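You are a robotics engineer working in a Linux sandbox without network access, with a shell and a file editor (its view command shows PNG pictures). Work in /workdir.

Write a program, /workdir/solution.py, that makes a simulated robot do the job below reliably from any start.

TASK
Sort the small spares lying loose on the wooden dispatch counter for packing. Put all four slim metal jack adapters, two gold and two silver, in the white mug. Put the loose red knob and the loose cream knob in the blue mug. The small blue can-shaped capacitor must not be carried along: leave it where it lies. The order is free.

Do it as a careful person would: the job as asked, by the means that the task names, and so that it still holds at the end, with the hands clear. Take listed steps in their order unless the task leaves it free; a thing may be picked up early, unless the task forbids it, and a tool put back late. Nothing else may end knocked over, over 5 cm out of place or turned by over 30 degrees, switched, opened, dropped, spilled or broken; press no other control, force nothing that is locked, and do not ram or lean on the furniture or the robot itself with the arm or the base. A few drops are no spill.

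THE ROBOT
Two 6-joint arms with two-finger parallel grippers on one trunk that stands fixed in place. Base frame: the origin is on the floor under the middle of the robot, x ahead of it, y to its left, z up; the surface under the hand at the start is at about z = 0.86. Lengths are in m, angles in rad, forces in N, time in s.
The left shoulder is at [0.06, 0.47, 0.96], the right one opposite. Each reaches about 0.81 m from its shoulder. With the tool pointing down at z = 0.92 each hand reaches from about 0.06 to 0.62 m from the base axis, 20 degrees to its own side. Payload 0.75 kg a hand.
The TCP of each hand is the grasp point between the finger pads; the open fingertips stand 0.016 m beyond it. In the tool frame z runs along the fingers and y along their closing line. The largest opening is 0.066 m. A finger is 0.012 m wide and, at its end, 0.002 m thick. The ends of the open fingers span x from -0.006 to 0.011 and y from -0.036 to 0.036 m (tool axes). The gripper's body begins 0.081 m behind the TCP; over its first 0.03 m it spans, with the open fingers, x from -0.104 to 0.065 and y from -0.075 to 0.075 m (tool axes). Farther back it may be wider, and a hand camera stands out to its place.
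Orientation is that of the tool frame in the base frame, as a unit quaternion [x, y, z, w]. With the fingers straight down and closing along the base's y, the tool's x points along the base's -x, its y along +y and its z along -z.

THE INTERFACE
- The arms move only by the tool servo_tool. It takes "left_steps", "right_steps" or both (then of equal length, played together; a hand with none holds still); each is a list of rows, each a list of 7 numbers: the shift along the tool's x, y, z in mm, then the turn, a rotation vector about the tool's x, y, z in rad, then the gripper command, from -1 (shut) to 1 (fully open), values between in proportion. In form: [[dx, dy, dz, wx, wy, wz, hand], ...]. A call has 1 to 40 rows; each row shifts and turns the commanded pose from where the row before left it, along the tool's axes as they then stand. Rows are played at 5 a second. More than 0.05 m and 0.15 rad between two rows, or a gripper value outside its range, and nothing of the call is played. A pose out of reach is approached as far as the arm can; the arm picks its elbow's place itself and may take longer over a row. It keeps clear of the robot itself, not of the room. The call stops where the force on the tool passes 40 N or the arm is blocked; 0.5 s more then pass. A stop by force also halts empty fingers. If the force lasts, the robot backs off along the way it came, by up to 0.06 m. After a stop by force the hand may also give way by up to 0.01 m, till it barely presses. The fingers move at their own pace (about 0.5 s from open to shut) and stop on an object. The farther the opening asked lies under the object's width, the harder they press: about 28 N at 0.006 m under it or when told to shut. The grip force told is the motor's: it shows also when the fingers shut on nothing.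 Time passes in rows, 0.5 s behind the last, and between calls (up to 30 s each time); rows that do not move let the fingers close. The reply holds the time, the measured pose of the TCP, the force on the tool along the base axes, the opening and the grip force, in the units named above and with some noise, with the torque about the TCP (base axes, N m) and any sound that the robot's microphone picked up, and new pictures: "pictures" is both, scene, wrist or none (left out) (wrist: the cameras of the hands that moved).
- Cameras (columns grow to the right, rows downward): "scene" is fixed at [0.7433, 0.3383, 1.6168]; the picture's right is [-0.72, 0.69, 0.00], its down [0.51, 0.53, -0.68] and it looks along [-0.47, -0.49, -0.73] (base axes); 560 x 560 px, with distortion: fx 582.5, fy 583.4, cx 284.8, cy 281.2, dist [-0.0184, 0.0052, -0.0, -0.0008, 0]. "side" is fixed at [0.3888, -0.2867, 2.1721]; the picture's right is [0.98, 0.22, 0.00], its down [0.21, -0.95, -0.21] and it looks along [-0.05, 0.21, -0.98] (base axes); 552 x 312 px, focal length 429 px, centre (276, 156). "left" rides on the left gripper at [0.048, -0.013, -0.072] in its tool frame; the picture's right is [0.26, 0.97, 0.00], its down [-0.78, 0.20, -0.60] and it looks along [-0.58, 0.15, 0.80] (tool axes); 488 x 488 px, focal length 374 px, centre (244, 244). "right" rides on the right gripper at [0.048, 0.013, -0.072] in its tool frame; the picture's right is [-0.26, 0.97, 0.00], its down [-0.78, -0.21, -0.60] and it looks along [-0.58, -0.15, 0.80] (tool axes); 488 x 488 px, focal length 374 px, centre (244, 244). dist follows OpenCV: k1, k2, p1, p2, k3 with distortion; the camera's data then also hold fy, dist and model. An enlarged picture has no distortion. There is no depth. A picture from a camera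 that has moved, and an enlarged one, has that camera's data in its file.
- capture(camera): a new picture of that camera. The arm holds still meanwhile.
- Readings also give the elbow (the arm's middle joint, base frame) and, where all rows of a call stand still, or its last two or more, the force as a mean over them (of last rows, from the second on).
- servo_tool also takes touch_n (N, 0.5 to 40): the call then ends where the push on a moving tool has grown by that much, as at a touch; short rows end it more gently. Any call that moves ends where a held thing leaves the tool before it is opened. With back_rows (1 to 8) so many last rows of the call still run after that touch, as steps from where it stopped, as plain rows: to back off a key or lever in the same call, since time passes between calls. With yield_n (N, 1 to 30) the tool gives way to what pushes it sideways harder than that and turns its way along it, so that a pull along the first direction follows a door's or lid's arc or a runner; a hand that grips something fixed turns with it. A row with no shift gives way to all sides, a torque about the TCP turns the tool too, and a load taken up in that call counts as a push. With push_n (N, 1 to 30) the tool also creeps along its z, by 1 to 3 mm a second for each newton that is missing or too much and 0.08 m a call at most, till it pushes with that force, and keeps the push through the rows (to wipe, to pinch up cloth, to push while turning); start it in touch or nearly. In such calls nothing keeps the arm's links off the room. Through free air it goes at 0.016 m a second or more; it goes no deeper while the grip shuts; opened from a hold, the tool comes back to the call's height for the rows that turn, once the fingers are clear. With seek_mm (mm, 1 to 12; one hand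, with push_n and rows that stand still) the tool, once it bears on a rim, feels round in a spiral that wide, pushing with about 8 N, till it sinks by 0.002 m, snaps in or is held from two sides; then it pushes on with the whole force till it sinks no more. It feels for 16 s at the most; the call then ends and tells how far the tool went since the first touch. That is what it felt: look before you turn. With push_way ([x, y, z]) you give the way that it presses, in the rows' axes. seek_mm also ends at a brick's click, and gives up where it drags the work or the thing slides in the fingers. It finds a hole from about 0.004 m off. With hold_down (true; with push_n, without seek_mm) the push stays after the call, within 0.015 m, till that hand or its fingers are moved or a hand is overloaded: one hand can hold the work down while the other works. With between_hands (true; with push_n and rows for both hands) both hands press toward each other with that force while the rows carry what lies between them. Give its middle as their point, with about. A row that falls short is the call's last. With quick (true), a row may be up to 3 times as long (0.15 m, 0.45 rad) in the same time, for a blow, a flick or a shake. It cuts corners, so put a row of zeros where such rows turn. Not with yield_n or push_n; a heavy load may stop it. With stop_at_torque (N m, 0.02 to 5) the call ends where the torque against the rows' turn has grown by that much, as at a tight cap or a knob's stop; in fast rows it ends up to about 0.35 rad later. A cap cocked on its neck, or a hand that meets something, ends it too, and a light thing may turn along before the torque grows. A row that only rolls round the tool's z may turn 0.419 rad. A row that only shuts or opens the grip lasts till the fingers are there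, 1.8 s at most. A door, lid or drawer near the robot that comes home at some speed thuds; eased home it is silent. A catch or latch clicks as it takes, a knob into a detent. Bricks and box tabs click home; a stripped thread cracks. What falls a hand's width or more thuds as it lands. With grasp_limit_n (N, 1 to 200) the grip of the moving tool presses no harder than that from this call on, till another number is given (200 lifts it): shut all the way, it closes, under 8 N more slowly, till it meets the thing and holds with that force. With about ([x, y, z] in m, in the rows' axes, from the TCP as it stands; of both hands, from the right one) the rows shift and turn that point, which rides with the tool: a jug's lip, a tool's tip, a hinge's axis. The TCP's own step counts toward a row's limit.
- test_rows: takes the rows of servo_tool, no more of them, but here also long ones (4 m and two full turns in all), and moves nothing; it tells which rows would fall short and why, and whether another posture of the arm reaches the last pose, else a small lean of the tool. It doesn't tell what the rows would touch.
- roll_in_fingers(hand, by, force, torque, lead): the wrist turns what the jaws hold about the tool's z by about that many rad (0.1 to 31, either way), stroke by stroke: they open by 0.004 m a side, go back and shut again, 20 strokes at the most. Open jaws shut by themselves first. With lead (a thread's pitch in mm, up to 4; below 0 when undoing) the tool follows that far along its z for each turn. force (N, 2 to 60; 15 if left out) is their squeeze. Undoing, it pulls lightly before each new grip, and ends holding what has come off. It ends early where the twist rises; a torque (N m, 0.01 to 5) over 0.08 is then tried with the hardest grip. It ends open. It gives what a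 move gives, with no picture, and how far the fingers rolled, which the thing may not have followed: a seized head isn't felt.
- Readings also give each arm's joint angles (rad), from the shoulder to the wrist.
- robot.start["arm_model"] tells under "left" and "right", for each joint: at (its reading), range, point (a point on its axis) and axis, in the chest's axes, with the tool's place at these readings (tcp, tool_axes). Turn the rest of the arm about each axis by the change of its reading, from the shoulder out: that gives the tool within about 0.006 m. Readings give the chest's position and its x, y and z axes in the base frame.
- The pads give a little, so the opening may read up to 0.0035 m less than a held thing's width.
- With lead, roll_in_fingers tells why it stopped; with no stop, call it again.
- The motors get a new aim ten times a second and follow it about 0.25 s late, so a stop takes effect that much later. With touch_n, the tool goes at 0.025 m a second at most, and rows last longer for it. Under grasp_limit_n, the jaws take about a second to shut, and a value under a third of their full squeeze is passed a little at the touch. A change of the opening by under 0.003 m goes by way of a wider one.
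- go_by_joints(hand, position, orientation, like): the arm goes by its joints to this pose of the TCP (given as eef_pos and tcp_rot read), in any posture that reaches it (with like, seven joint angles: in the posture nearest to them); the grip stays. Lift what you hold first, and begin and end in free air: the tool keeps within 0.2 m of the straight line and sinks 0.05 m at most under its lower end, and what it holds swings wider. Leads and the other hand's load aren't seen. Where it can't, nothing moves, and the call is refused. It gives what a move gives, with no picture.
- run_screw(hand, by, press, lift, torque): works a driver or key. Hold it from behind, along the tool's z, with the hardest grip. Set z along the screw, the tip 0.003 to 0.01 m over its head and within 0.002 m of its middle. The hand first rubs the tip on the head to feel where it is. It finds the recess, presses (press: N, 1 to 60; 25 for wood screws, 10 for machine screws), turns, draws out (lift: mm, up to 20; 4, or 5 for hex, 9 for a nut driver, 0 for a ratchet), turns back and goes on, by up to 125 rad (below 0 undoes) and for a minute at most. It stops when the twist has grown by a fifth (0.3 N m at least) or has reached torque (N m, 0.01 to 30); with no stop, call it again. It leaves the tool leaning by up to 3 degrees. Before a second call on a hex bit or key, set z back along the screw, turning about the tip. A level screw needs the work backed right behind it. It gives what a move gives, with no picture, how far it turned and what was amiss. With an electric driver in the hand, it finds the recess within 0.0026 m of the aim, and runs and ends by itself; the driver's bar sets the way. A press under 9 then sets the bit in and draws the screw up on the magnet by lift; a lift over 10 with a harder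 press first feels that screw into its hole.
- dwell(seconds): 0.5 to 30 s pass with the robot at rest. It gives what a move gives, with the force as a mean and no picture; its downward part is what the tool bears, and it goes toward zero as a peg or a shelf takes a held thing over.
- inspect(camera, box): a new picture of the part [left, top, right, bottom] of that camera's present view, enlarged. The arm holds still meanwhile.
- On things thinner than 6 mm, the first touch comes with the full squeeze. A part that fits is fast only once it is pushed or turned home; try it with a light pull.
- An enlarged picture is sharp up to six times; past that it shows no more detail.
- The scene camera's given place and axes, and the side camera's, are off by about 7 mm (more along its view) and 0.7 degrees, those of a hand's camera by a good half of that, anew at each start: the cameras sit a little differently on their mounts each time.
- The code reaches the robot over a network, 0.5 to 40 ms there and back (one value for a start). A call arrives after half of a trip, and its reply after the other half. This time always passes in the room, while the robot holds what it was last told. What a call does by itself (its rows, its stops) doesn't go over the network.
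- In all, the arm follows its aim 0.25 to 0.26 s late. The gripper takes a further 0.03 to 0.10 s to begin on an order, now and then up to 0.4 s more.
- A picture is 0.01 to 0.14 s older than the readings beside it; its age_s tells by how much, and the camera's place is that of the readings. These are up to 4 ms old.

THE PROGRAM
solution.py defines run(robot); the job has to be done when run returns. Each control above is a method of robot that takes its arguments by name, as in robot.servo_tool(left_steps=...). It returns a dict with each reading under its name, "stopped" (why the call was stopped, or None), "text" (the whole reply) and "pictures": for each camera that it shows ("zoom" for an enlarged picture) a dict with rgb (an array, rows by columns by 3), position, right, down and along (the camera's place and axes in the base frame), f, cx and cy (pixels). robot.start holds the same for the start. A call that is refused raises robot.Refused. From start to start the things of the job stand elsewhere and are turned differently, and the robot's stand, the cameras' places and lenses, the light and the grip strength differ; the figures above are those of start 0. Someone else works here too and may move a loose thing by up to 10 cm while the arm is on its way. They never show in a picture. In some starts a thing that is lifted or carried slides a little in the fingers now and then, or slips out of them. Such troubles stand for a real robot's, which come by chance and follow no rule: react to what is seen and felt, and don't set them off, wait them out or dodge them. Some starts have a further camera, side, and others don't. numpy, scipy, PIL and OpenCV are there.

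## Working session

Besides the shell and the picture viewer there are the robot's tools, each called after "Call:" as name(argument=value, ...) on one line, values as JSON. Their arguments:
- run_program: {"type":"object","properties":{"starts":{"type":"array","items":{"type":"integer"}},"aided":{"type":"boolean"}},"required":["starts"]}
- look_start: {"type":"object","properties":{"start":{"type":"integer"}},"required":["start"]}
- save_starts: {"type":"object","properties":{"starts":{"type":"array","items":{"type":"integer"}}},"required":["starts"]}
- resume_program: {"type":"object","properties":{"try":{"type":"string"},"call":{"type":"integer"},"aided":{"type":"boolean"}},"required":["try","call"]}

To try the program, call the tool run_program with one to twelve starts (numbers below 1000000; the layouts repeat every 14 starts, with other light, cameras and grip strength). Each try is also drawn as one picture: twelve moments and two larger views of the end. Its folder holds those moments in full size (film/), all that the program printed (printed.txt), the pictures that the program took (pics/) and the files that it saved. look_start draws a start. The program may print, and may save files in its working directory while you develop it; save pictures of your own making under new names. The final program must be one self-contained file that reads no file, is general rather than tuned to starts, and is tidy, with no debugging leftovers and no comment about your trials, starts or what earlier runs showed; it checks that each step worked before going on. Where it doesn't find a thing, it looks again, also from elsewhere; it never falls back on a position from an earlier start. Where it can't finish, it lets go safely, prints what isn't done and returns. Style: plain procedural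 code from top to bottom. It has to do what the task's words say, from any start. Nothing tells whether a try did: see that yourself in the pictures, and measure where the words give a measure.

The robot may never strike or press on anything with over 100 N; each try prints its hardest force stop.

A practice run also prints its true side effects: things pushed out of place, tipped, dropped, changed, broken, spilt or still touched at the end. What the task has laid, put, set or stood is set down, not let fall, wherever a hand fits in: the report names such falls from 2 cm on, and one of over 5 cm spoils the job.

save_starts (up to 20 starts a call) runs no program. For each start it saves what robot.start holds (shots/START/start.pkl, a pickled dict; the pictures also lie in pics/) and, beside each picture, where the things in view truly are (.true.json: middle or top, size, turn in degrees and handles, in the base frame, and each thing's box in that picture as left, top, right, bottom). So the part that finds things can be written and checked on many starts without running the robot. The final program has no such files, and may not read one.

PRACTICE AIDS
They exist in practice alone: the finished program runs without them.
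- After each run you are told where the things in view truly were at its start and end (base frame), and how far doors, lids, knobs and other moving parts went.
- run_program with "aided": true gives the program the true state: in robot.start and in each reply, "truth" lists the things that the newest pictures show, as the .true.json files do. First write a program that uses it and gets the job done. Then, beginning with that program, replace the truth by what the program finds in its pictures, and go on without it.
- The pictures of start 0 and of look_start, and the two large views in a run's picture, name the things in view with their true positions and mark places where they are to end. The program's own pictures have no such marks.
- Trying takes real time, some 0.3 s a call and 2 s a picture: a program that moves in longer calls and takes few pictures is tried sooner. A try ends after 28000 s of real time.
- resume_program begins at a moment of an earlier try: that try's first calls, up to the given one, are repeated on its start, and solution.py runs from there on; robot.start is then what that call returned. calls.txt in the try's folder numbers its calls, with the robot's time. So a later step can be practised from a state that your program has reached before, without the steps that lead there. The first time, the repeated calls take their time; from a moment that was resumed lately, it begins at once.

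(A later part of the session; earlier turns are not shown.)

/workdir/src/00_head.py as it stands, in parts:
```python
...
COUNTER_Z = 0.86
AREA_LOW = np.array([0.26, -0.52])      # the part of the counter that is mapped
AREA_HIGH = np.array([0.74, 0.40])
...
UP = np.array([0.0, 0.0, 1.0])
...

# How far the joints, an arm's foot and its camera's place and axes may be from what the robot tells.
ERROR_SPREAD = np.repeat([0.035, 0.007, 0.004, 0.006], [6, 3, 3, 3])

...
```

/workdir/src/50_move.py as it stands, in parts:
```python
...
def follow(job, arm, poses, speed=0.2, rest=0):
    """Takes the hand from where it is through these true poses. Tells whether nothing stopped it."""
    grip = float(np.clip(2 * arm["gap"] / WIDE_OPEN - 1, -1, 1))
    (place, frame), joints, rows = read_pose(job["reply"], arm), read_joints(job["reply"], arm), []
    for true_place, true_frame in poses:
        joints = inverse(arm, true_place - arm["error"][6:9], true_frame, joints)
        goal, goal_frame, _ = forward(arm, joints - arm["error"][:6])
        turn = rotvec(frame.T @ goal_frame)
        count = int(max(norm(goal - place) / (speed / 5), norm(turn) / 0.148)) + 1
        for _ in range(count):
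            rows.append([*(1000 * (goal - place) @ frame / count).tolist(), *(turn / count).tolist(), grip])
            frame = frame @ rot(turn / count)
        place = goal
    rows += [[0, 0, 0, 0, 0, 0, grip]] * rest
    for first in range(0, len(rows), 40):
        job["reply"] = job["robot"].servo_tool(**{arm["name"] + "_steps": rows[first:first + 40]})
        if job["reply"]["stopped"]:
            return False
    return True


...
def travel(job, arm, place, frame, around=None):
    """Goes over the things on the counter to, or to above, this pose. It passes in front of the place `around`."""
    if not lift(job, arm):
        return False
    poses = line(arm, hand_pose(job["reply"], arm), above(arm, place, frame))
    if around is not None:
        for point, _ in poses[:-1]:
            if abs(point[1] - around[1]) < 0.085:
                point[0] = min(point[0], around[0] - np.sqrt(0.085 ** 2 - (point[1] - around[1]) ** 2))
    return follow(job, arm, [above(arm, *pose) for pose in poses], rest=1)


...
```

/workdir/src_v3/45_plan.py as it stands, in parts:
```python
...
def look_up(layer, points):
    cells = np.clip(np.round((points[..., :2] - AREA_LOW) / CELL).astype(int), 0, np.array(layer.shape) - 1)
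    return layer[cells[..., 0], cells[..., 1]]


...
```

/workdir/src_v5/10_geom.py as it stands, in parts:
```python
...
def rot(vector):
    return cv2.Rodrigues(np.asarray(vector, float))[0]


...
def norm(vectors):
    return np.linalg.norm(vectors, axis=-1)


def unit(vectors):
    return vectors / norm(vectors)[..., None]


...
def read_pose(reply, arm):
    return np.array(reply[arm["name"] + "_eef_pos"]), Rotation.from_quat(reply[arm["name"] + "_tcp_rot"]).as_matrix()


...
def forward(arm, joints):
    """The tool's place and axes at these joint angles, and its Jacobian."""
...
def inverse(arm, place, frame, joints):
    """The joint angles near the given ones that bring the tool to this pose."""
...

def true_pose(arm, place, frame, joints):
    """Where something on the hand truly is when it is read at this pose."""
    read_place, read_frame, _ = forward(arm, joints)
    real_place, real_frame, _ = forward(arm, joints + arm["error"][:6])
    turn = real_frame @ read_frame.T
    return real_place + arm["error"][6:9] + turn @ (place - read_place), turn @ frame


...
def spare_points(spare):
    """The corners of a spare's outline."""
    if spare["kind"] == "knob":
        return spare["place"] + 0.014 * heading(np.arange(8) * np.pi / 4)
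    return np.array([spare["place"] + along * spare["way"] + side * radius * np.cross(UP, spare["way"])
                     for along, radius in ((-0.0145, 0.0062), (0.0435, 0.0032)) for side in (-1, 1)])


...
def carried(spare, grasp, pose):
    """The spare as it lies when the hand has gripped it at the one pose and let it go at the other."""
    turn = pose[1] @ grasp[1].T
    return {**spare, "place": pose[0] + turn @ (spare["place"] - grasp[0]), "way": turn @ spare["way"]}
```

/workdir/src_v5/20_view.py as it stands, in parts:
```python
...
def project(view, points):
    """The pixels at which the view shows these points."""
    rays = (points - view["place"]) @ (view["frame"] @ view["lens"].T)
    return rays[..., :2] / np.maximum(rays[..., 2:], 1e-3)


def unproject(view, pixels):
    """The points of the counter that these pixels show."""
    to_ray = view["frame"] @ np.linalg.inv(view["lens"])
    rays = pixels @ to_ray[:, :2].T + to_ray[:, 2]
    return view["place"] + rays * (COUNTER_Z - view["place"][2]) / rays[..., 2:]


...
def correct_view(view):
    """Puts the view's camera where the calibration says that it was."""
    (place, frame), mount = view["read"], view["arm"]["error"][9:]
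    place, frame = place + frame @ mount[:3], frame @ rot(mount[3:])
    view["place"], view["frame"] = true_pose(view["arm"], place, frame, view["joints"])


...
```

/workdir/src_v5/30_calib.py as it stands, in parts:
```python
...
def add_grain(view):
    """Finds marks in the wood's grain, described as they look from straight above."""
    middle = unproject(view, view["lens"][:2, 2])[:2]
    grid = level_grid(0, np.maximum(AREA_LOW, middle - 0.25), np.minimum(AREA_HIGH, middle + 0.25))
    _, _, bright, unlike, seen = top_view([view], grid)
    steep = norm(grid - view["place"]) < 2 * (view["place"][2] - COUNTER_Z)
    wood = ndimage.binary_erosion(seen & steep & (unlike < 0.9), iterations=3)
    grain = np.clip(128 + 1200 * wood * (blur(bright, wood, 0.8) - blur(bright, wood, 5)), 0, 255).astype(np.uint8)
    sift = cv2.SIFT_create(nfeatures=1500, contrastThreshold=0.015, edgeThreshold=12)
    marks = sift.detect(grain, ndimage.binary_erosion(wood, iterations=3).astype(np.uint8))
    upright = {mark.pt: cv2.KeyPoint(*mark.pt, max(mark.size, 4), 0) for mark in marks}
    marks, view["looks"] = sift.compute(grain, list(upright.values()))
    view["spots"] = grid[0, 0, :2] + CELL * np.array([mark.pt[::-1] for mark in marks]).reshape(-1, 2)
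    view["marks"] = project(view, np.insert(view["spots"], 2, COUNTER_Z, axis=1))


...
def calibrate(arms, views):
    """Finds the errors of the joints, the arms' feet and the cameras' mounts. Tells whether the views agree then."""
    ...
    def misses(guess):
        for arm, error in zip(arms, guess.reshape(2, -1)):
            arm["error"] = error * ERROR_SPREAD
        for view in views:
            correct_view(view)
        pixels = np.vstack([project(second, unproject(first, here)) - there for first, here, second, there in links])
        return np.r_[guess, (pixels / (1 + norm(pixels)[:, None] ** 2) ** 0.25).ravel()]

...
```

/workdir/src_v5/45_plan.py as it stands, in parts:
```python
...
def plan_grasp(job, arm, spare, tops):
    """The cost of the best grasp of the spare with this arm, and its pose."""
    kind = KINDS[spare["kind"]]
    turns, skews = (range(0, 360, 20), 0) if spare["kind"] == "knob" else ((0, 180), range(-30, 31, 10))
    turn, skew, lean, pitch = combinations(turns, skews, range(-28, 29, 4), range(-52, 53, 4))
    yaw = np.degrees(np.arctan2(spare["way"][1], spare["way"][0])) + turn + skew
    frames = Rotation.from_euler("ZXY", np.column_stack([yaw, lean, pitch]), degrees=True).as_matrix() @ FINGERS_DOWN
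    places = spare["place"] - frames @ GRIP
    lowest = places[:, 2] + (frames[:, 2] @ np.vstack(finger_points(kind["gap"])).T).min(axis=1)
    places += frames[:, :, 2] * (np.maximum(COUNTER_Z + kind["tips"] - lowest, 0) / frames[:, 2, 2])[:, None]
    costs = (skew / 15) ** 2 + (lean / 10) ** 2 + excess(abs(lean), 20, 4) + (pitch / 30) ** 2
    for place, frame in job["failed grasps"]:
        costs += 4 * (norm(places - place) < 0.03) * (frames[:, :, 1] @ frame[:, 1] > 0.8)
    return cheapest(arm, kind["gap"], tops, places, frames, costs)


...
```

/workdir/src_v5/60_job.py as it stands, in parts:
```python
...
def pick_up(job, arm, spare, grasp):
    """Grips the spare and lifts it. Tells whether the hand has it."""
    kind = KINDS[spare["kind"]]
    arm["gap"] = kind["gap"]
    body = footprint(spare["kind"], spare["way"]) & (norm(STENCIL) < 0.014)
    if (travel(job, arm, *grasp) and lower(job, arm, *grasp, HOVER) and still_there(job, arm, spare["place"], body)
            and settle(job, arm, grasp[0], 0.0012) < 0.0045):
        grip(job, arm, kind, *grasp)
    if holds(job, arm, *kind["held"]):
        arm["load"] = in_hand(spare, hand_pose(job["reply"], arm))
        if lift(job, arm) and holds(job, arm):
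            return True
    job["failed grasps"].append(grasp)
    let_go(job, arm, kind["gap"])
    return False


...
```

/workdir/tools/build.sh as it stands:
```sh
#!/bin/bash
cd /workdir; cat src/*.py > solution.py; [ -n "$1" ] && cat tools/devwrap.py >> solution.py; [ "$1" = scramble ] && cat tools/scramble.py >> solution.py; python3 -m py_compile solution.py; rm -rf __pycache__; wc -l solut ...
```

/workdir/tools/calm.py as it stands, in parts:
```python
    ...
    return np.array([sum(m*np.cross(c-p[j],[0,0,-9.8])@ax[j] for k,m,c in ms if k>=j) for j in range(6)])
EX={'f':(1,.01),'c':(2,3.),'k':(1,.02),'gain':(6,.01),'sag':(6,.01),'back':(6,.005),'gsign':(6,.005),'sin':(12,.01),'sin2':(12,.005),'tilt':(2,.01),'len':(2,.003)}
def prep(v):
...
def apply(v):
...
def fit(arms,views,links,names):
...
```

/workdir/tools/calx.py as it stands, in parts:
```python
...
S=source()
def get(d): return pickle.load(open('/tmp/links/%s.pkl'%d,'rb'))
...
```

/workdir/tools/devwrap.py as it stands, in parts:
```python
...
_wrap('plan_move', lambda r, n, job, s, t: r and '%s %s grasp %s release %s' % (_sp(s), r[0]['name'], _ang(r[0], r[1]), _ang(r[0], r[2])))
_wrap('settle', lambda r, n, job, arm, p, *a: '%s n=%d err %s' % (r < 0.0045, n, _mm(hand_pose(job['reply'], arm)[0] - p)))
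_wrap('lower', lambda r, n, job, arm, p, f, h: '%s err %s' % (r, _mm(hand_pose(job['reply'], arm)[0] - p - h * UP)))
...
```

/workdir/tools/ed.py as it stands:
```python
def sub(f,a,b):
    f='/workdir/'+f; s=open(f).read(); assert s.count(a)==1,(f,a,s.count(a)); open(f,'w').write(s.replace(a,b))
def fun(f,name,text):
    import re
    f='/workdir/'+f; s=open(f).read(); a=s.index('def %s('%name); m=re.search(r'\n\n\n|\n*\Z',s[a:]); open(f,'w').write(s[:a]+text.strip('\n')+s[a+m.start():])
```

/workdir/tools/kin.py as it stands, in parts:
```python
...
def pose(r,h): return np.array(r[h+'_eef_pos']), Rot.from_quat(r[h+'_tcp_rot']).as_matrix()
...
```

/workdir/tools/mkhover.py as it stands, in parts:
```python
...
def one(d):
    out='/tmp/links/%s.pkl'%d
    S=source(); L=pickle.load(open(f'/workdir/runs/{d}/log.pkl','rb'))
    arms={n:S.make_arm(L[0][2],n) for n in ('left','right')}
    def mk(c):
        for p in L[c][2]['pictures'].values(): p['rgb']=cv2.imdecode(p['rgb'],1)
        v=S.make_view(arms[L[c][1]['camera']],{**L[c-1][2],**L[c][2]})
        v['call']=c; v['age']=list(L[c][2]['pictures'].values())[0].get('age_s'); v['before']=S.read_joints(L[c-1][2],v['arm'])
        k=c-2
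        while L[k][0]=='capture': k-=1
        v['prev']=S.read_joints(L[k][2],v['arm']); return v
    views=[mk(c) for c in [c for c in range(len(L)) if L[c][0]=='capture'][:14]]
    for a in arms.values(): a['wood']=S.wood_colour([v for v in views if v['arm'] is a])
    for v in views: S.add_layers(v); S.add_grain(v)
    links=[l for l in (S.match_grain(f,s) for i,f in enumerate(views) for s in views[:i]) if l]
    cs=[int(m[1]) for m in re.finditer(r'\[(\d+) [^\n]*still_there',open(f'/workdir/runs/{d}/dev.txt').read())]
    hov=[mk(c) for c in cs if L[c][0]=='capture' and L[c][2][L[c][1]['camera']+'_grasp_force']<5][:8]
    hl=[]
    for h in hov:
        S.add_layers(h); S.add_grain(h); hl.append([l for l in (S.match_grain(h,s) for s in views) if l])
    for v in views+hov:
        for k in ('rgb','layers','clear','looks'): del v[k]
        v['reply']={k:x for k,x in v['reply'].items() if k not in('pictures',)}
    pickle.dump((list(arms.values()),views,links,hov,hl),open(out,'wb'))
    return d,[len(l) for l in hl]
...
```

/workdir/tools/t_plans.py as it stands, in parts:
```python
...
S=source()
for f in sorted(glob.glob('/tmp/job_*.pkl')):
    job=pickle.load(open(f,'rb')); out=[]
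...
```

```bash
cd /workdir && python3 - <<'E'
import sys; sys.path.insert(0,'/workdir/tools')
from calx import *
for d in ['015_start213','013_start131','015_start219']:
    arms,views,links=get(d)[:3]; print(d)
    L=pickle.load(open(f'/workdir/runs/{d}/log.pkl','rb'))
    print({k:x for k,x in L[views[0]['call']][2].items() if k!='pictures' and k!='truth'})
    for v in views:
        c=v['call']; n=v['arm']['name']; r=L[c-1][2]
        p,f=S.read_pose(r,v['arm']); loc=(v['read'][0]-p)@f
        print(c,v['age'],r['time_s'],(loc*1000).round(1),(v['joints']-v['prev']).round(2),r[n+'_force'], len(L[c-1][1][n+'_steps']))
E
sed -i "s/L\[c\]\[2\]\[L\[c\]\[1\]\['camera'\]+'_grasp_force'\]/L[c-1][2][L[c][1]['camera']+'_grasp_force']/" tools/mkhover.py; time OMP_NUM_THREADS=1 python3 tools/mkhover.py 012
```

```text
015_start213
{'stopped': None, 'text': 'taken', 'taken': ''}
3 0.123 5.3 [ 48.9 -12.8 -71.7] [ 0.34 -0.02  0.25 -0.01 -0.32 -0.96] [7.8, -1.5, 7.8] 12
5 0.106 7.5 [ 48.2 -12.6 -71.9] [-0.28  0.59 -0.74  0.01  0.09 -0.79] [-19.3, 0.6, -13.2] 8
7 0.112 10.4 [ 48.3 -13.2 -71.9] [ 0.42  0.06 -0.1  -0.01 -0.33 -0.78] [-17.5, 9.5, -10.8] 12
9 0.114 12.5 [ 48.1 -13.2 -72.1] [ 0.2   0.18 -0.08  0.01 -0.37  0.25] [2.1, -1.9, 5.4] 7
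11 0.104 17.1 [ 48.8 -12.5 -71.8] [ 0.23 -0.2   0.16  0.    0.75  2.45] [12.6, -14.3, 6.2] 20
13 0.116 21.5 [ 47.7 -12.4 -72.2] [ 0.02 -0.06  0.04 -0.   -0.59  2.19] [12.1, -15.5, 10.0] 19
15 0.097 23.3 [ 47.8 -12.7 -71.8] [-0.12  0.34 -0.37  0.01  0.57 -0.35] [-17.4, 18.6, -12.4] 6
18 0.106 30.2 [ 47.6  12.4 -72.6] [ 0.49  0.1  -0.25 -0.02  0.05 -0.95] [-7.7, -3.0, -8.7] 13
20 0.099 32.5 [ 47.7  11.9 -72.4] [-0.26  0.64 -0.79  0.    0.1  -0.79] [-17.7, -0.6, -11.6] 9
22 0.105 35.5 [ 48.6  12.2 -72.3] [ 0.41  0.03 -0.06 -0.   -0.35 -0.78] [-15.5, -8.2, -9.4] 12
24 0.107 37.4 [ 48.6  12.1 -71.7] [ 0.21  0.18 -0.09  0.   -0.36  0.24] [-15.8, -13.2, -7.8] 7
26 0.107 42.0 [ 47.5  13.2 -72.2] [ 0.22 -0.19  0.16 -0.    0.73  2.46] [12.7, 15.7, 6.8] 20
28 0.106 46.4 [ 48.7  13.1 -71.9] [ 0.03 -0.07  0.03 -0.01 -0.57  2.19] [12.9, 16.9, 10.9] 19
30 0.12 48.1 [ 48.9  13.7 -72.4] [-0.12  0.35 -0.38  0.02  0.57 -0.35] [-16.8, -17.6, -11.1] 6
013_start131
{'stopped': None, 'text': 'taken', 'taken': ''}
3 0.086 5.9 [ 48.3 -12.8 -71.8] [ 0.35 -0.32  0.5  -0.01 -0.27 -0.95] [9.7, -1.9, 6.7] 12
5 0.105 8.1 [ 48.5 -12.7 -72.1] [-0.28  0.6  -0.77  0.02  0.1  -0.78] [-17.7, -0.2, -11.6] 8
7 0.108 11.2 [ 48.1 -13.1 -71.9] [ 0.41  0.06 -0.11 -0.   -0.32 -0.8 ] [1.8, -0.1, 4.1] 12
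9 0.105 13.1 [ 48.2 -12.9 -72.2] [ 0.22  0.16 -0.01 -0.   -0.41  0.26] [-11.7, 10.1, -4.2] 7
11 0.093 17.7 [ 48.4 -12.8 -72. ] [ 0.23 -0.17  0.09 -0.    0.78  2.46] [13.1, -15.8, 8.5] 20
13 0.091 22.1 [ 47.8 -12.4 -71.9] [ 0.02 -0.05  0.03  0.   -0.59  2.18] [12.4, -15.8, 9.5] 19
15 0.078 23.9 [ 48.1 -12.7 -72. ] [-0.11  0.33 -0.34  0.01  0.56 -0.34] [-17.7, 18.3, -12.3] 6
18 0.089 30.9 [ 47.7  12.5 -72.5] [ 0.5   0.11 -0.25 -0.02  0.05 -0.93] [-9.6, -4.8, -9.7] 13
20 0.085 33.2 [ 47.8  12.3 -72.6] [-0.27  0.62 -0.77  0.01  0.1  -0.79] [-20.6, -0.8, -12.7] 9
22 0.101 36.2 [ 48.4  12.  -72.2] [ 0.41  0.05 -0.11 -0.   -0.33 -0.79] [-18.5, -10.7, -11.6] 12
24 0.098 38.2 [ 48.2  12.2 -72.3] [ 0.21  0.16 -0.03 -0.   -0.39  0.26] [-17.9, -15.4, -9.0] 7
26 0.096 42.8 [ 47.9  12.9 -72.1] [ 0.22 -0.18  0.12  0.    0.76  2.45] [13.3, 16.2, 6.5] 20
28 0.108 47.1 [ 48.7  13.1 -72.5] [ 0.02 -0.07  0.05  0.   -0.59  2.17] [12.7, 16.3, 8.7] 19
30 0.095 48.9 [ 48.6  13.3 -72.3] [-0.11  0.33 -0.36  0.01  0.58 -0.33] [-19.6, -21.3, -13.8] 6
015_start219
{'stopped': None, 'text': 'taken', 'taken': ''}
3 0.036 5.4 [ 48.6 -12.6 -72. ] [ 0.35 -0.32  0.49 -0.   -0.26 -0.96] [8.8, -2.5, 4.6] 12
5 0.022 7.6 [ 48.6 -12.8 -71.6] [-0.28  0.58 -0.75  0.01  0.09 -0.79] [-17.3, -0.1, -11.0] 8
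7 0.018 10.6 [ 48.2 -12.9 -71.8] [ 0.42  0.06 -0.09 -0.01 -0.33 -0.78] [-13.3, 8.4, -8.9] 12
9 0.037 12.6 [ 48.3 -13.3 -71.7] [ 0.21  0.17 -0.06  0.   -0.38  0.25] [-11.9, 11.3, -4.8] 7
11 0.032 17.4 [ 48.4 -12.5 -71.7] [ 0.22 -0.18  0.13 -0.    0.76  2.45] [13.4, -15.3, 7.5] 20
13 0.027 21.8 [ 47.6 -13.3 -72.3] [ 0.03 -0.06  0.03  0.01 -0.59  2.18] [10.4, -12.1, 6.9] 19
15 0.046 23.6 [ 48.  -12.8 -71.7] [-0.12  0.33 -0.35  0.01  0.56 -0.34] [-17.5, 17.4, -11.9] 6
18 0.035 30.6 [ 47.8  12.3 -72.1] [ 0.5   0.11 -0.26 -0.02  0.04 -0.94] [-9.0, -4.8, -10.6] 13
20 0.021 33.0 [ 48.3  11.8 -72.1] [-0.27  0.63 -0.78  0.01  0.1  -0.79] [-21.0, -0.1, -14.2] 9
22 0.04 36.1 [ 49.   12.6 -72. ] [ 0.41  0.05 -0.09 -0.   -0.33 -0.78] [-19.7, -11.1, -12.6] 12
24 0.026 38.1 [ 48.7  12.7 -71.8] [ 0.21  0.16 -0.04  0.   -0.39  0.24] [-16.2, -13.8, -7.9] 7
26 0.03 42.7 [ 47.6  12.4 -72.3] [ 0.22 -0.18  0.12  0.    0.76  2.47] [14.3, 17.2, 8.9] 20
28 0.025 47.2 [ 48.8  13.4 -72. ] [ 0.02 -0.06  0.04  0.   -0.58  2.17] [12.4, 15.0, 9.6] 19
30 0.045 49.1 [ 48.5  13.5 -72.6] [-0.12  0.34 -0.35  0.01  0.56 -0.34] [-20.5, -22.0, -13.9] 6
('012_start112', [7, 5, 10, 8, 5, 0])
('012_start113', [0, 5, 10, 8, 6, 3])
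('012_start115', [7, 12, 3, 9, 9, 6])
('012_start117', [5, 9, 3, 8, 9, 7])
('012_start118', [6, 7, 6, 6, 9, 6])
('012_start119', [7, 9, 6, 8, 8, 8])
('012_start122', [9, 9, 7, 7, 7, 6])
('012_start123', [8, 5, 9, 7, 8, 5])
('012_start124', [8, 8, 9, 8, 5, 7])
('012_start125', [4, 7, 6, 9, 9, 8])
('013_start128', [6, 8, 6, 6, 3, 0, 1, 6])
('013_start130', [4, 3, 7, 3, 8, 7, 12])
('013_start131', [9, 9, 7, 9, 5, 6, 4, 7])
('013_start134', [13, 10, 9, 1, 1, 1, 9, 6])
('013_start135', [10, 9, 9, 5, 6, 4])
('013_start138', [9, 7, 5, 9, 0, 7, 8, 6])
('014_start140', [6, 7, 9, 8, 8, 4, 0, 5])
('014_start142', [6, 6, 7, 11, 7, 8, 10, 0])
('014_start148', [10, 5, 9, 8, 9, 11])
('014_start149', [9, 8, 9, 0, 5, 9, 3])
('014_start162', [7, 4, 9, 6, 9, 9, 7, 4])
('014_start176', [1, 7, 0, 10, 1, 3, 9])multiprocessing.pool.RemoteTraceback: 
"""
Traceback (most recent call last):
  File "/workdir/tools/mkhover.py", line 24, in one
    S.add_layers(h); S.add_grain(h); hl.append([l for l in (S.match_grain(h,s) for s in views) if l])
                     ~~~~~~~~~~~^^^
  File "/workdir/src/30_calib.py", line 7, in add_grain
    _, _, bright, unlike, seen = top_view([view], grid)
                                 ~~~~~~~~^^^^^^^^^^^^^^
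  File "/workdir/src/20_view.py", line 99, in top_view
    weight = (sample(view, clear, grid) > 0.99) * rays[..., 2] / norm(rays) ** 2
              ~~~~~~^^^^^^^^^^^^^^^^^^^
  File "/workdir/src/20_view.py", line 24, in sample
    return cv2.remap(layer.astype(np.float32), project(view, grid).astype(np.float32), None, cv2.INTER_LINEAR)
           ~~~~~~~~~^^^^^^^^^^^^^^^^^^^^^^^^^^^^^^^^^^^^^^^^^^^^^^^^^^^^^^^^^^^^^^^^^^^^^^^^^^^^^^^^^^^^^^^^^^
cv2.error: OpenCV(4.12.0) /io/opencv/modules/imgproc/src/imgwarp.cpp:1703: error: (-215:Assertion failed) !_map1.empty() in function 'remap'

"""

The above exception was the direct cause of the following exception:

Traceback (most recent call last):
  File "/workdir/tools/mkhover.py", line 33, in <module>
    for r in p.imap(one,ds): print(r,flush=True)
             ~~~~~~^^^^^^^^
cv2.error: OpenCV(4.12.0) /io/opencv/modules/imgproc/src/imgwarp.cpp:1703: error: (-215:Assertion failed) !_map1.empty() in function 'remap'


real	0m40.151s
user	1m15.589s
sys	0m3.885s
```

```bash
cd /workdir && python3 - <<'E'
import sys; sys.path.insert(0,'tools')
from ed import *
sub('src/30_calib.py','middle = unproject(view, view["lens"][:2, 2])[:2]','middle = np.clip(unproject(view, view["lens"][:2, 2])[:2], AREA_LOW, AREA_HIGH)')
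E
time OMP_NUM_THREADS=1 python3 tools/mkhover.py 014_start190 | tail -12
cat > tools/calv.py <<'E'
from calm import *
import calm
def hover_err(arms,hov,hl):
    out=[]
    for h,ls in zip(hov,hl):
        if len(ls)<3: continue
        x=h['arm']['x']; b=x.pop('back',None); apply(h); p=h['place'].copy()
        if b is not None: x['back']=b
        def m(t):
            h['place']=p+t/1000
            px=np.vstack([S.project(s,S.unproject(f,a))-b for f,a,s,b in ls]); return (px/(1+S.norm(px)[:,None]**2)**.25).ravel()
        out.append(optimize.least_squares(m,np.zeros(3),method='lm').x)
    return np.array(out)
def spread(j,foot,cam,rot): return np.r_[j,[foot]*3,[cam]*3,[rot]*3]
J0=[.035]*6; J1=[.012,.012,.012,.04,.04,.04]
CFG={'base':(spread(J0,.007,.004,.006),[]),
     'tilt':(spread(J0,.007,.004,.006),['tilt']),
     'tb':(spread(J0,.007,.004,.006),['tilt','back']),
     'f1':(spread(J1,.001,.003,.006),[]),
     'f1t':(spread(J1,.001,.003,.006),['tilt']),
     'f1tb':(spread(J1,.001,.003,.006),['tilt','back']),
     'f0tb':(spread(J1,.0001,.003,.006),['tilt','back']),
     }
def one(d):
    arms,views,links,hov,hl=get(d); out=[]
    for k in KEYS:
        S.ERROR_SPREAD,names=CFG[k]; r=fit(arms,views,links,names); e=hover_err(arms,hov,hl)
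        out.append((r.cost,S.norm(e[:,:2]).max(),abs(e[:,2]).max()))
    return d,np.array(out)
KEYS=list(CFG)
if __name__=='__main__':
    KEYS=sys.argv[1].split(','); print(KEYS); A=[]
    ds=[f[11:-4] for f in sorted(glob.glob('/tmp/links/%s*.pkl'%sys.argv[2]))]
    with Pool(2) as p:
        for d,r in p.imap(one,ds): A.append(r); print(d[-3:],' | '.join('%4d %3.1f %3.1f'%tuple(x) for x in r),flush=True)
    for f in (np.mean,np.max): print('all',' | '.join('%4d %3.1f %3.1f'%tuple(x) for x in f(A,axis=0)))
E
cd tools; time OMP_NUM_THREADS=1 python3 calv.py base,tilt,tb,f1,f1t,f1tb,f0tb 01
```

```text
('014_start190', [8, 7, 11, 2, 6, 7, 8, 0])
('014_start204', [2, 9, 9, 8, 10, 6, 8])
('015_start210', [6, 9, 10, 8, 5, 0])
('015_start211', [0, 10, 0, 10, 6, 5, 6, 0])
('015_start212', [7, 6, 9, 6, 11, 0, 13])
('015_start213', [6, 3, 10, 8, 5, 0, 9, 9])
('015_start215', [5, 8, 2, 9, 9, 8])
('015_start216', [7, 6, 4, 7, 8, 9])
('015_start217', [7, 9, 7, 8, 8, 8])
('015_start218', [8, 10, 12, 10, 9, 8])
('015_start219', [8, 9, 8, 13, 5, 6, 6])
('015_start223', [4, 7, 8, 7, 2, 11])
['base', 'tilt', 'tb', 'f1', 'f1t', 'f1tb', 'f0tb']
112  666 1.7 0.6 |  587 1.1 0.3 |  564 1.4 0.6 |  671 1.6 0.6 |  592 0.9 0.3 |  568 1.2 0.6 |  574 1.6 0.5
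113  788 0.4 1.1 |  661 0.7 0.4 |  629 0.6 0.4 |  791 0.4 1.1 |  664 0.6 0.5 |  631 0.6 0.5 |  647 0.6 0.5
115  775 2.9 0.7 |  674 2.5 0.6 |  633 2.2 0.4 |  787 2.5 0.6 |  688 1.7 0.6 |  645 0.9 0.6 |  660 1.0 0.7
117  807 2.5 0.9 |  735 2.1 0.8 |  620 0.7 0.5 |  830 1.3 0.5 |  749 1.3 0.9 |  629 0.6 0.5 |  699 0.9 0.6
118  808 1.5 1.2 |  652 1.0 1.5 |  513 0.5 1.1 |  814 1.2 1.2 |  656 0.7 1.4 |  517 0.5 1.1 |  523 0.5 1.2
119  701 3.6 0.7 |  693 3.9 0.6 |  617 3.8 0.4 |  724 2.1 0.8 |  717 2.3 0.7 |  642 1.9 0.5 |  777 1.2 0.6
122  766 1.0 2.2 |  625 1.9 2.5 |  582 1.4 2.3 |  774 1.0 2.2 |  634 1.3 2.5 |  589 1.0 2.4 |  597 1.0 2.5
123  674 2.1 1.0 |  558 1.0 0.9 |  540 1.2 0.9 |  682 2.0 1.0 |  562 1.1 0.9 |  544 1.0 0.9 |  546 1.0 0.9
124  805 1.4 1.2 |  625 0.6 1.2 |  603 0.7 1.0 |  810 1.4 1.2 |  630 0.5 1.2 |  609 0.6 1.0 |  664 1.0 0.9
125 1214 2.8 0.7 |  684 0.9 0.8 |  603 1.4 0.6 | 1221 2.8 0.8 |  688 0.8 0.8 |  613 0.7 0.6 |  639 0.5 0.6
128  703 2.7 0.5 |  675 2.5 0.7 |  586 1.8 0.6 |  709 2.2 0.5 |  680 2.3 0.7 |  590 1.8 0.8 |  604 1.8 0.9
130 1074 1.2 1.2 |  715 1.7 0.4 |  692 2.4 0.7 | 1084 1.2 1.2 |  728 1.2 0.4 |  705 1.0 0.3 |  805 1.8 0.7
131 1239 3.1 2.0 | 1151 3.2 2.3 |  567 4.4 1.4 | 1253 2.4 2.0 | 1166 3.0 2.4 |  592 1.3 1.7 |  777 1.2 2.2
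134  745 0.7 1.4 |  546 0.8 1.3 |  517 2.0 1.2 |  751 0.9 1.4 |  552 0.7 1.3 |  521 0.7 1.2 |  525 0.5 1.3
135  751 1.4 1.7 |  714 1.4 1.6 |  650 3.8 2.1 |  753 1.1 1.7 |  717 1.2 1.6 |  662 1.5 1.7 |  675 1.2 1.7
138  868 1.7 0.5 |  679 1.4 0.8 |  603 3.4 1.2 |  881 1.2 0.4 |  688 0.9 0.7 |  616 0.7 0.9 |  665 0.8 0.6
140  711 4.0 0.7 |  600 1.3 0.4 |  573 2.9 0.5 |  720 3.5 0.7 |  606 1.1 0.4 |  581 1.5 0.4 |  601 1.0 0.5
142  766 1.4 0.3 |  717 1.6 0.6 |  616 1.3 0.8 |  777 0.8 0.3 |  728 0.9 0.5 |  620 0.9 0.7 |  649 1.4 0.6
148  944 3.8 2.0 |  741 4.2 1.5 |  611 4.6 1.4 |  977 2.8 2.3 |  773 3.2 1.7 |  633 3.3 1.6 |  645 2.5 1.7
149  790 0.6 2.0 |  756 0.8 1.9 |  696 1.2 1.7 |  797 0.9 1.9 |  763 0.5 1.9 |  701 1.0 1.8 |  712 0.8 1.9
162  834 1.8 1.1 |  698 1.4 0.7 |  675 1.8 0.7 |  836 1.7 1.1 |  702 1.1 0.7 |  678 0.9 0.8 |  679 0.7 0.8
176  744 4.5 1.1 |  637 4.4 1.1 |  601 3.7 1.2 |  796 3.2 1.0 |  681 3.2 1.1 |  622 2.1 1.1 |  652 1.5 0.8
190  788 1.4 1.3 |  614 1.0 0.9 |  591 1.1 0.9 |  790 1.5 1.4 |  617 0.8 0.9 |  592 0.9 1.0 |  599 0.6 1.0
204  703 1.0 1.5 |  599 0.7 0.8 |  580 2.2 0.6 |  705 1.1 1.6 |  601 0.6 0.8 |  586 0.8 0.5 |  590 0.6 0.5
210  717 0.9 0.5 |  563 1.7 0.5 |  535 0.4 0.3 |  726 1.6 0.4 |  574 0.9 0.4 |  540 0.5 0.3 |  563 0.8 0.3
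211  773 0.8 3.0 |  687 0.9 2.7 |  669 1.3 2.6 |  781 0.8 3.0 |  694 0.8 2.7 |  676 1.2 2.7 |  685 0.9 2.8
212  749 1.4 1.5 |  730 1.2 1.8 |  653 1.5 1.1 |  761 1.1 1.4 |  739 1.0 1.8 |  661 0.8 1.1 |  669 1.3 0.9
213 1410 6.2 2.0 | 1171 6.3 1.7 |  720 6.4 1.3 | 1562 3.1 1.1 | 1314 2.3 0.9 |  851 1.0 1.6 |  899 1.3 1.8
215  794 3.4 1.1 |  725 3.3 0.9 |  673 1.1 0.3 |  830 1.4 0.7 |  753 1.7 0.5 |  685 0.8 0.3 |  794 0.8 0.5
216  929 0.5 0.9 |  729 1.7 0.5 |  626 2.5 0.5 |  936 0.6 0.9 |  738 1.3 0.5 |  648 0.9 0.3 |  661 0.7 0.4
217  645 2.0 0.7 |  629 1.8 0.6 |  551 2.6 1.1 |  659 1.3 0.8 |  641 1.2 0.5 |  564 0.6 0.7 |  628 1.7 1.1
218  726 0.8 1.2 |  564 1.0 0.6 |  540 1.5 0.4 |  729 0.9 1.2 |  570 0.8 0.6 |  548 0.9 0.5 |  554 0.6 0.6
219  634 0.7 0.5 |  622 0.8 0.4 |  606 0.8 0.5 |  635 0.7 0.5 |  623 0.8 0.4 |  607 0.8 0.5 |  612 0.8 0.5
223 1107 0.7 0.5 |  634 0.6 0.4 |  602 0.6 0.3 | 1115 0.5 0.5 |  642 0.5 0.4 |  609 0.6 0.3 |  659 0.7 0.5
all  828 2.0 1.2 |  688 1.8 1.0 |  607 2.0 0.9 |  843 1.5 1.1 |  702 1.3 1.0 |  620 1.0 0.9 |  654 1.0 1.0
all 1410 6.2 3.0 | 1171 6.3 2.7 |  720 6.4 2.6 | 1562 3.5 3.0 | 1314 3.2 2.7 |  851 3.3 2.7 |  899 2.5 2.8
real	0m23.647s
user	0m43.992s
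sys	0m2.045s

real	4m45.180s
user	9m22.324s
sys	0m1.462s
```

```bash
cd /workdir/tools && python3 - <<'E'
from ed import *
sub('tools/calv.py',"     }\n","""     'f4tb':(spread(J1,.0004,.003,.006),['tilt','back']),
     'fztb':(np.r_[J1,.001,.001,.0002,[.003]*3,[.006]*3],['tilt','back']),
     'w3':(np.r_[J1,.002,.002,.001,[.003]*3,[.005]*3]/3,['tilt','back']),
     'w6':(np.r_[J1,.002,.002,.002,[.003]*3,[.005]*3]/6,['tilt','back']),
     'w3s':(np.r_[J1,.002,.002,.001,[.003]*3,[.005]*3]/3,['tilt','back','sag']),
     'w3l':(np.r_[J1,.002,.002,.001,[.003]*3,[.005]*3]/3,['tilt','back','len']),
     'w3t':(np.r_[J1,.002,.002,.001,[.003]*3,[.005]*3]/3,['tilt']),
     }
""")
sub('tools/calm.py',"'sag':(6,.01)","'sag':(6,.001)")
sub('tools/calm.py',"'len':(2,.003)","'len':(2,.0003)")
E
time OMP_NUM_THREADS=1 python3 calv.py f4tb,fztb,w3,w6,w3s,w3l,w3t 01
```

```text
['f4tb', 'fztb', 'w3', 'w6', 'w3s', 'w3l', 'w3t']
112  570 1.2 0.5 |  569 1.1 0.5 |  631 0.7 0.6 |  819 0.7 0.5 |  629 0.6 0.6 |  630 0.7 0.7 |  655 0.7 0.3
113  635 0.6 0.5 |  632 0.6 0.5 |  678 0.5 0.4 |  816 0.8 0.4 |  676 0.6 0.5 |  677 0.5 0.5 |  716 0.7 0.6
115  651 0.8 0.7 |  649 0.7 0.6 |  734 0.7 0.6 |  976 1.1 0.8 |  732 0.8 0.8 |  732 0.7 0.7 |  782 1.0 0.7
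117  647 0.7 0.6 |  630 0.7 0.5 |  719 0.7 0.5 |  989 1.0 0.5 |  706 0.7 0.7 |  717 0.7 0.5 |  858 0.9 0.9
118  519 0.5 1.2 |  518 0.5 1.2 |  586 0.5 1.1 |  776 0.6 1.1 |  572 0.5 1.2 |  585 0.5 1.1 |  718 0.5 1.4
119  680 0.9 0.6 |  656 0.7 0.7 |  722 0.7 0.7 |  929 0.8 0.9 |  709 0.5 0.5 |  720 0.6 0.9 |  799 0.8 0.8
122  593 1.0 2.5 |  594 1.0 2.5 |  620 1.1 2.5 |  701 1.2 2.7 |  617 1.1 2.6 |  619 1.1 2.6 |  670 0.9 2.6
123  545 1.0 0.9 |  544 1.0 0.9 |  665 0.8 0.8 | 1049 0.5 0.7 |  664 0.7 0.9 |  665 0.8 0.8 |  687 0.9 0.8
124  623 0.6 1.0 |  609 0.5 1.0 |  674 0.6 1.1 |  853 1.3 1.1 |  669 0.7 1.0 |  672 0.6 1.1 |  692 0.4 1.2
125  622 0.6 0.6 |  620 0.7 0.7 |  684 0.6 0.6 |  874 0.7 0.5 |  670 0.5 1.0 |  681 0.6 0.5 |  757 0.6 0.8
128  594 1.8 0.8 |  591 1.8 0.8 |  680 1.8 0.9 |  946 2.0 1.4 |  674 1.8 1.0 |  679 1.8 0.9 |  784 2.0 0.8
130  729 0.9 0.3 |  706 0.7 0.2 |  806 0.6 0.4 | 1119 1.0 1.1 |  797 0.7 0.4 |  801 0.6 0.3 |  830 0.7 0.5
131  635 0.6 1.9 |  599 0.8 1.9 |  684 0.6 1.8 |  957 0.7 1.7 |  660 0.8 2.9 |  679 0.6 1.8 | 1272 2.7 2.3
134  523 0.6 1.3 |  522 0.6 1.3 |  577 0.7 1.3 |  752 0.9 1.5 |  567 0.7 1.4 |  575 0.6 1.4 |  613 0.6 1.5
135  667 1.1 1.6 |  665 1.1 1.6 |  715 1.2 1.6 |  868 1.4 1.7 |  704 1.4 1.0 |  706 1.1 1.5 |  761 1.1 1.6
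138  627 0.7 0.8 |  617 0.8 0.9 |  685 0.7 1.1 |  878 0.9 1.5 |  668 0.5 1.3 |  671 0.6 0.8 |  752 0.5 0.6
140  587 1.2 0.4 |  583 1.1 0.4 |  669 1.2 0.4 |  922 1.4 0.5 |  663 1.6 0.3 |  667 1.1 0.5 |  700 1.0 0.3
142  628 1.1 0.6 |  622 1.1 0.6 |  656 1.2 0.5 |  763 1.4 0.4 |  648 1.1 0.5 |  653 1.3 0.6 |  772 0.8 0.4
148  642 2.8 1.7 |  643 2.7 1.8 |  711 2.4 1.6 |  896 2.0 1.4 |  699 2.3 1.7 |  707 2.5 1.7 |  866 2.5 1.7
149  703 0.9 1.8 |  701 0.8 1.8 |  810 0.9 1.9 | 1131 1.2 2.0 |  802 0.9 1.6 |  808 0.9 1.8 |  872 0.7 1.8
162  679 0.7 0.8 |  679 0.7 0.8 |  742 0.7 0.8 |  921 0.8 1.1 |  734 0.8 1.1 |  741 0.7 0.8 |  770 0.7 0.6
176  636 1.5 0.9 |  631 1.4 1.0 |  667 1.5 1.0 |  778 1.6 1.0 |  658 1.4 1.4 |  665 1.5 1.1 |  754 2.3 1.0
190  594 0.7 1.0 |  592 0.9 1.0 |  635 0.9 1.0 |  762 1.0 1.1 |  628 1.0 1.0 |  634 0.8 1.0 |  663 0.7 1.0
204  587 0.6 0.5 |  587 0.7 0.5 |  663 0.9 0.6 |  893 1.8 0.8 |  655 1.0 0.5 |  661 0.8 0.7 |  678 0.7 0.9
210  546 0.5 0.3 |  541 0.5 0.3 |  608 0.5 0.3 |  823 0.7 0.3 |  606 0.5 0.3 |  607 0.5 0.3 |  651 0.6 0.3
211  678 1.1 2.7 |  676 1.2 2.7 |  811 1.2 2.7 | 1188 1.7 2.7 |  801 1.7 3.6 |  810 1.3 2.7 |  839 0.8 2.8
212  665 1.1 1.0 |  665 1.2 1.0 |  739 1.1 1.2 |  964 1.1 1.4 |  733 1.1 0.8 |  739 1.1 1.2 |  823 1.0 1.7
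213  888 1.2 1.8 |  895 1.2 1.8 | 1121 1.1 1.6 | 1584 1.3 1.5 | 1081 1.1 1.8 | 1106 1.2 1.8 | 1535 1.1 1.5
215  709 0.8 0.4 |  685 0.8 0.3 |  819 1.0 0.4 | 1224 1.7 0.5 |  811 0.9 0.5 |  816 0.9 0.3 |  908 1.1 0.2
216  658 0.7 0.4 |  660 0.7 0.4 |  761 0.6 0.4 | 1050 1.0 0.3 |  753 0.8 0.4 |  758 0.6 0.3 |  853 1.0 0.4
217  581 1.1 0.8 |  569 1.2 0.8 |  612 1.1 0.8 |  748 1.3 1.0 |  607 0.9 0.7 |  610 1.2 0.9 |  692 0.9 0.5
218  552 0.6 0.5 |  553 0.5 0.6 |  610 0.5 0.6 |  795 0.7 0.7 |  605 0.5 0.9 |  606 0.5 0.6 |  636 0.6 0.7
219  608 0.8 0.5 |  607 0.8 0.5 |  660 0.9 0.4 |  816 1.2 0.4 |  657 0.9 0.3 |  659 0.9 0.5 |  676 0.9 0.4
223  619 0.6 0.3 |  610 0.6 0.2 |  706 0.5 0.3 | 1003 0.8 0.4 |  704 0.5 0.3 |  705 0.5 0.2 |  751 0.6 0.4
all  630 0.9 0.9 |  624 0.9 0.9 |  702 0.9 1.0 |  928 1.1 1.0 |  693 0.9 1.0 |  699 0.9 1.0 |  788 1.0 1.0
all  888 2.8 2.7 |  895 2.7 2.7 | 1121 2.4 2.7 | 1584 2.0 2.7 | 1081 2.3 3.6 | 1106 2.5 2.7 | 1535 2.7 2.8
real	5m26.923s
user	10m47.750s
sys	0m1.501s
```

```bash
cd /workdir && python3 - <<'E'
import sys; sys.path.insert(0,'tools')
from ed import *
sub('src/00_head.py','''# How far the joints, an arm's foot and its camera's place and axes may be from what the robot tells.
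ERROR_SPREAD = np.repeat([0.035, 0.007, 0.004, 0.006], [6, 3, 3, 3])''',
'''# How far off these may be: the arm's and the wrist's joints, the foot's place and axes, the camera's place and axes.
ERROR_SPREAD = np.repeat([0.012, 0.04, 0.0012, 0.02, 0.003, 0.005], 3)''')
fun('src/10_geom.py','true_pose','''
def true_chain(arm):
    """The arm's chain with the errors of its joints and its foot."""
    turn = rot(arm["error"][9:12])
    shift = arm["error"][6:9] + arm["shoulder"] - turn @ arm["shoulder"]
    return {"points": arm["points"] @ turn.T + shift, "axes": arm["axes"] @ turn.T,
            "rest": arm["rest"] - arm["error"][:6], "tcp": turn @ arm["tcp"] + shift, "frame": turn @ arm["frame"]}


def true_pose(arm, place, frame, joints):
    """Where something on the hand truly is when it is read at this pose."""
    read_place, read_frame, _ = forward(arm, joints)
    real_place, real_frame, _ = forward(true_chain(arm), joints)
    turn = real_frame @ read_frame.T
    return real_place + turn @ (place - read_place), turn @ frame
''')
sub('src/20_view.py','view["arm"]["error"][9:]','view["arm"]["error"][12:]')
sub('src/30_calib.py','return np.r_[guess, (pixels','return np.r_[3 * guess, (pixels')
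sub('src/50_move.py','''        joints = inverse(arm, true_place - arm["error"][6:9], true_frame, joints)
        goal, goal_frame, _ = forward(arm, joints - arm["error"][:6])''','''        joints = inverse(true_chain(arm), true_place, true_frame, joints)
        goal, goal_frame, _ = forward(arm, joints)''')
sub('src/50_move.py','for pose in poses], rest=1)','for pose in poses], rest=4)')
sub('src/60_job.py','0.0012) < 0.0045)','0.0012) < 0.006)')
fun('src/10_geom.py','in_hand','''
def gripped_way(spare, frames):
    """The way that the spare points once fingers with these axes have turned it square to them."""
    square = unit(np.cross(frames[..., 1], UP))
    return square * np.copysign(1, square @ spare["way"])[..., None]


def in_hand(spare, grasp):
    """The corners of a spare's outline in the axes of the hand that grips it."""
    return (spare_points({**spare, "way": gripped_way(spare, grasp[1])}) - grasp[0]) @ grasp[1]
''')
sub('src/10_geom.py','"way": turn @ spare["way"]}','"way": turn @ way}')
sub('src/10_geom.py','    turn = pose[1] @ grasp[1].T\n','    turn, way = pose[1] @ grasp[1].T, gripped_way(spare, grasp[1])\n')
sub('src/45_plan.py','''    for place, frame in job["failed grasps"]:''','''    costs += abs(skew) / 5 * (look_up(tops, spare["place"] + 0.035 * gripped_way(spare, frames)) > COUNTER_Z + 0.01)
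    for place, frame in job["failed grasps"]:''')
sub('tools/devwrap.py','r < 0.0045','r < 0.006')
E
python3 - <<'E'
import sys,glob,pickle; sys.path.insert(0,'/workdir/tools')
from ed import *
import numpy as np
sub('tools/replay.py',"a['error'],a['wood']=e,w","a['error'],a['wood']=(e if len(e)==18 else np.insert(e,9,[0,0,0])),w")
for f in sorted(glob.glob('/tmp/job_*.pkl')):
    job=pickle.load(open(f,'rb'))
    for a in job['arms']: a['error']=np.insert(a['error'],9,[0,0,0])
    pickle.dump(job,open(f,'wb'))
E
cat > tools/calw.py <<'E'
from calx import *
from multiprocessing import Pool
def one(d):
    arms,views,links,hov,hl=get(d); todo=iter(links); ids={(id(l[0]),id(l[2])):l for l in links}
    S.wood_colour=S.add_layers=S.add_grain=lambda v:None; S.match_grain=lambda f,s:ids.get((id(f),id(s)))
    ok=S.calibrate(arms,views); out=[]
    miss=np.median(abs(np.concatenate([S.project(s,S.unproject(f,h))-t for f,h,s,t in links])))
    for h,ls in zip(hov,hl):
        if len(ls)<3: continue
        S.correct_view(h); p=h['place'].copy()
        def m(t):
            h['place']=p+t/1000
            px=np.vstack([S.project(s,S.unproject(f,a))-b for f,a,s,b in ls]); return (px/(1+S.norm(px)[:,None]**2)**.25).ravel()
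        out.append(optimize.least_squares(m,np.zeros(3),method='lm').x)
    e=np.array(out); return '%s %s %.2f %.1f %.1f'%(d[-3:],'ok' if ok else 'BAD',miss,S.norm(e[:,:2]).max(),abs(e[:,2]).max())
with Pool(2) as p: print(' | '.join(p.map(one,[f[11:-4] for f in sorted(glob.glob('/tmp/links/%s*.pkl'%sys.argv[1]))])))
E
cd tools; OMP_NUM_THREADS=1 python3 calw.py 01; cd ..; python3 tools/t_plans.py; grep -n "error" tools/scramble.py; awk 'length>120{print FILENAME": "FNR}' src/*.py; tools/build.sh dev
```

```text
112 ok 0.24 0.7 0.3 | 113 ok 0.26 0.7 0.6 | 115 ok 0.25 1.0 0.7 | 117 ok 0.29 1.0 0.9 | 118 ok 0.27 0.5 1.4 | 119 ok 0.30 0.9 0.8 | 122 ok 0.24 0.9 2.6 | 123 ok 0.21 0.9 0.8 | 124 ok 0.25 0.4 1.2 | 125 ok 0.27 0.6 0.8 | 128 ok 0.25 2.1 0.8 | 130 ok 0.24 0.7 0.5 | 131 ok 0.40 2.7 2.3 | 134 ok 0.22 0.6 1.5 | 135 ok 0.27 1.1 1.6 | 138 ok 0.28 0.5 0.6 | 140 ok 0.25 1.0 0.3 | 142 ok 0.28 0.8 0.4 | 148 ok 0.30 2.5 1.8 | 149 ok 0.30 0.7 1.8 | 162 ok 0.26 0.7 0.6 | 176 ok 0.27 2.3 1.0 | 190 ok 0.24 0.7 1.0 | 204 ok 0.23 0.7 0.9 | 210 ok 0.24 0.6 0.3 | 211 ok 0.24 0.8 2.8 | 212 ok 0.27 1.0 1.8 | 213 ok 0.43 1.1 1.5 | 215 ok 0.30 1.1 0.2 | 216 ok 0.30 1.0 0.4 | 217 ok 0.27 0.8 0.5 | 218 ok 0.22 0.6 0.7 | 219 ok 0.23 0.9 0.4 | 223 ok 0.24 0.6 0.4
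00 aR 0/-1 l0 | aR 2/0 l12 | kL 0/0 l0 | kL 0/0 l0 | aR 1/-1 l4 | aR 0/-1 l0
01 aR 1/-2 l0 | aR 0/-1 l0 | kL 1/3 l4 | kR 0/-0 l0 | aR 0/-1 l0 | aR 0/-1 l4
02 aR 0/-1 l0 | aR 0/-1 l0 | kL 0/-0 l0 | aR 0/-1 l0 | kR 0/6 l0 RELAY | aR 5/-3 l16
03 aR 0/-1 l0 | kR 0/0 l0 | aR 1/-2 l4 | aR 0/-1 l0 | kR 0/0 l0 | aR 0/-1 l0
04 aR 1/-1 l0 | aR 0/-1 l4 | kL 0/0 l0 | kL 0/0 l0 | aR 0/-1 l0 | aR 0/-1 l0
05 aR 0/-1 l0 | aR 0/-1 l0 | aR 0/-2 l0 | aR 0/-1 l0 | kR 0/3 l0 | kL 0/1 l0
06 aR 2/-1 l12 | kR 0/0 l0 | aR 0/-1 l0 | aR 0/-1 l0 | aR 0/-1 l0 | kL 0/2 l0
07 aR 2/1 l0 | aR 0/-0 l0 | kL 0/0 l0 | aR 0/-1 l0 | aR 0/-0 l0 | kL 0/0 l0
08 aR 11/-1 l24 | aR 0/-1 l0 | aR 2/-1 l8 | kL 1/1 l0 | aR 0/-1 l0 | kL 0/1 l0
09 aR 0/-1 l0 | kR 0/3 l0 | aR 0/-1 l0 | aR 5/0 l16 | aR 0/-1 l0 | kL 0/0 l0
10 aR 1/-1 l8 | kL 0/0 l0 | aR 0/-1 l0 | aR 0/-1 l0 | aR 0/-1 l0 | kL 0/0 l0
11 aR 1/-1 l4 | aR 0/-1 l4 | aR 0/-1 l0 | kR 0/-1 l0 | kR 0/-1 l0 | aR 0/-1 l0
12 aR 0/-1 l0 | aR 0/-1 l0 | kL 0/0 l0 | kL 0/0 l0 | aR 0/-1 l0 | aR 0/-1 l0
13 aR 0/-1 l0 | aR 0/-1 l0 | aR 0/-1 l0 | kR 0/0 l0 | kR 2/0 l0 | aR 0/-1 l0
1075 solution.py
```

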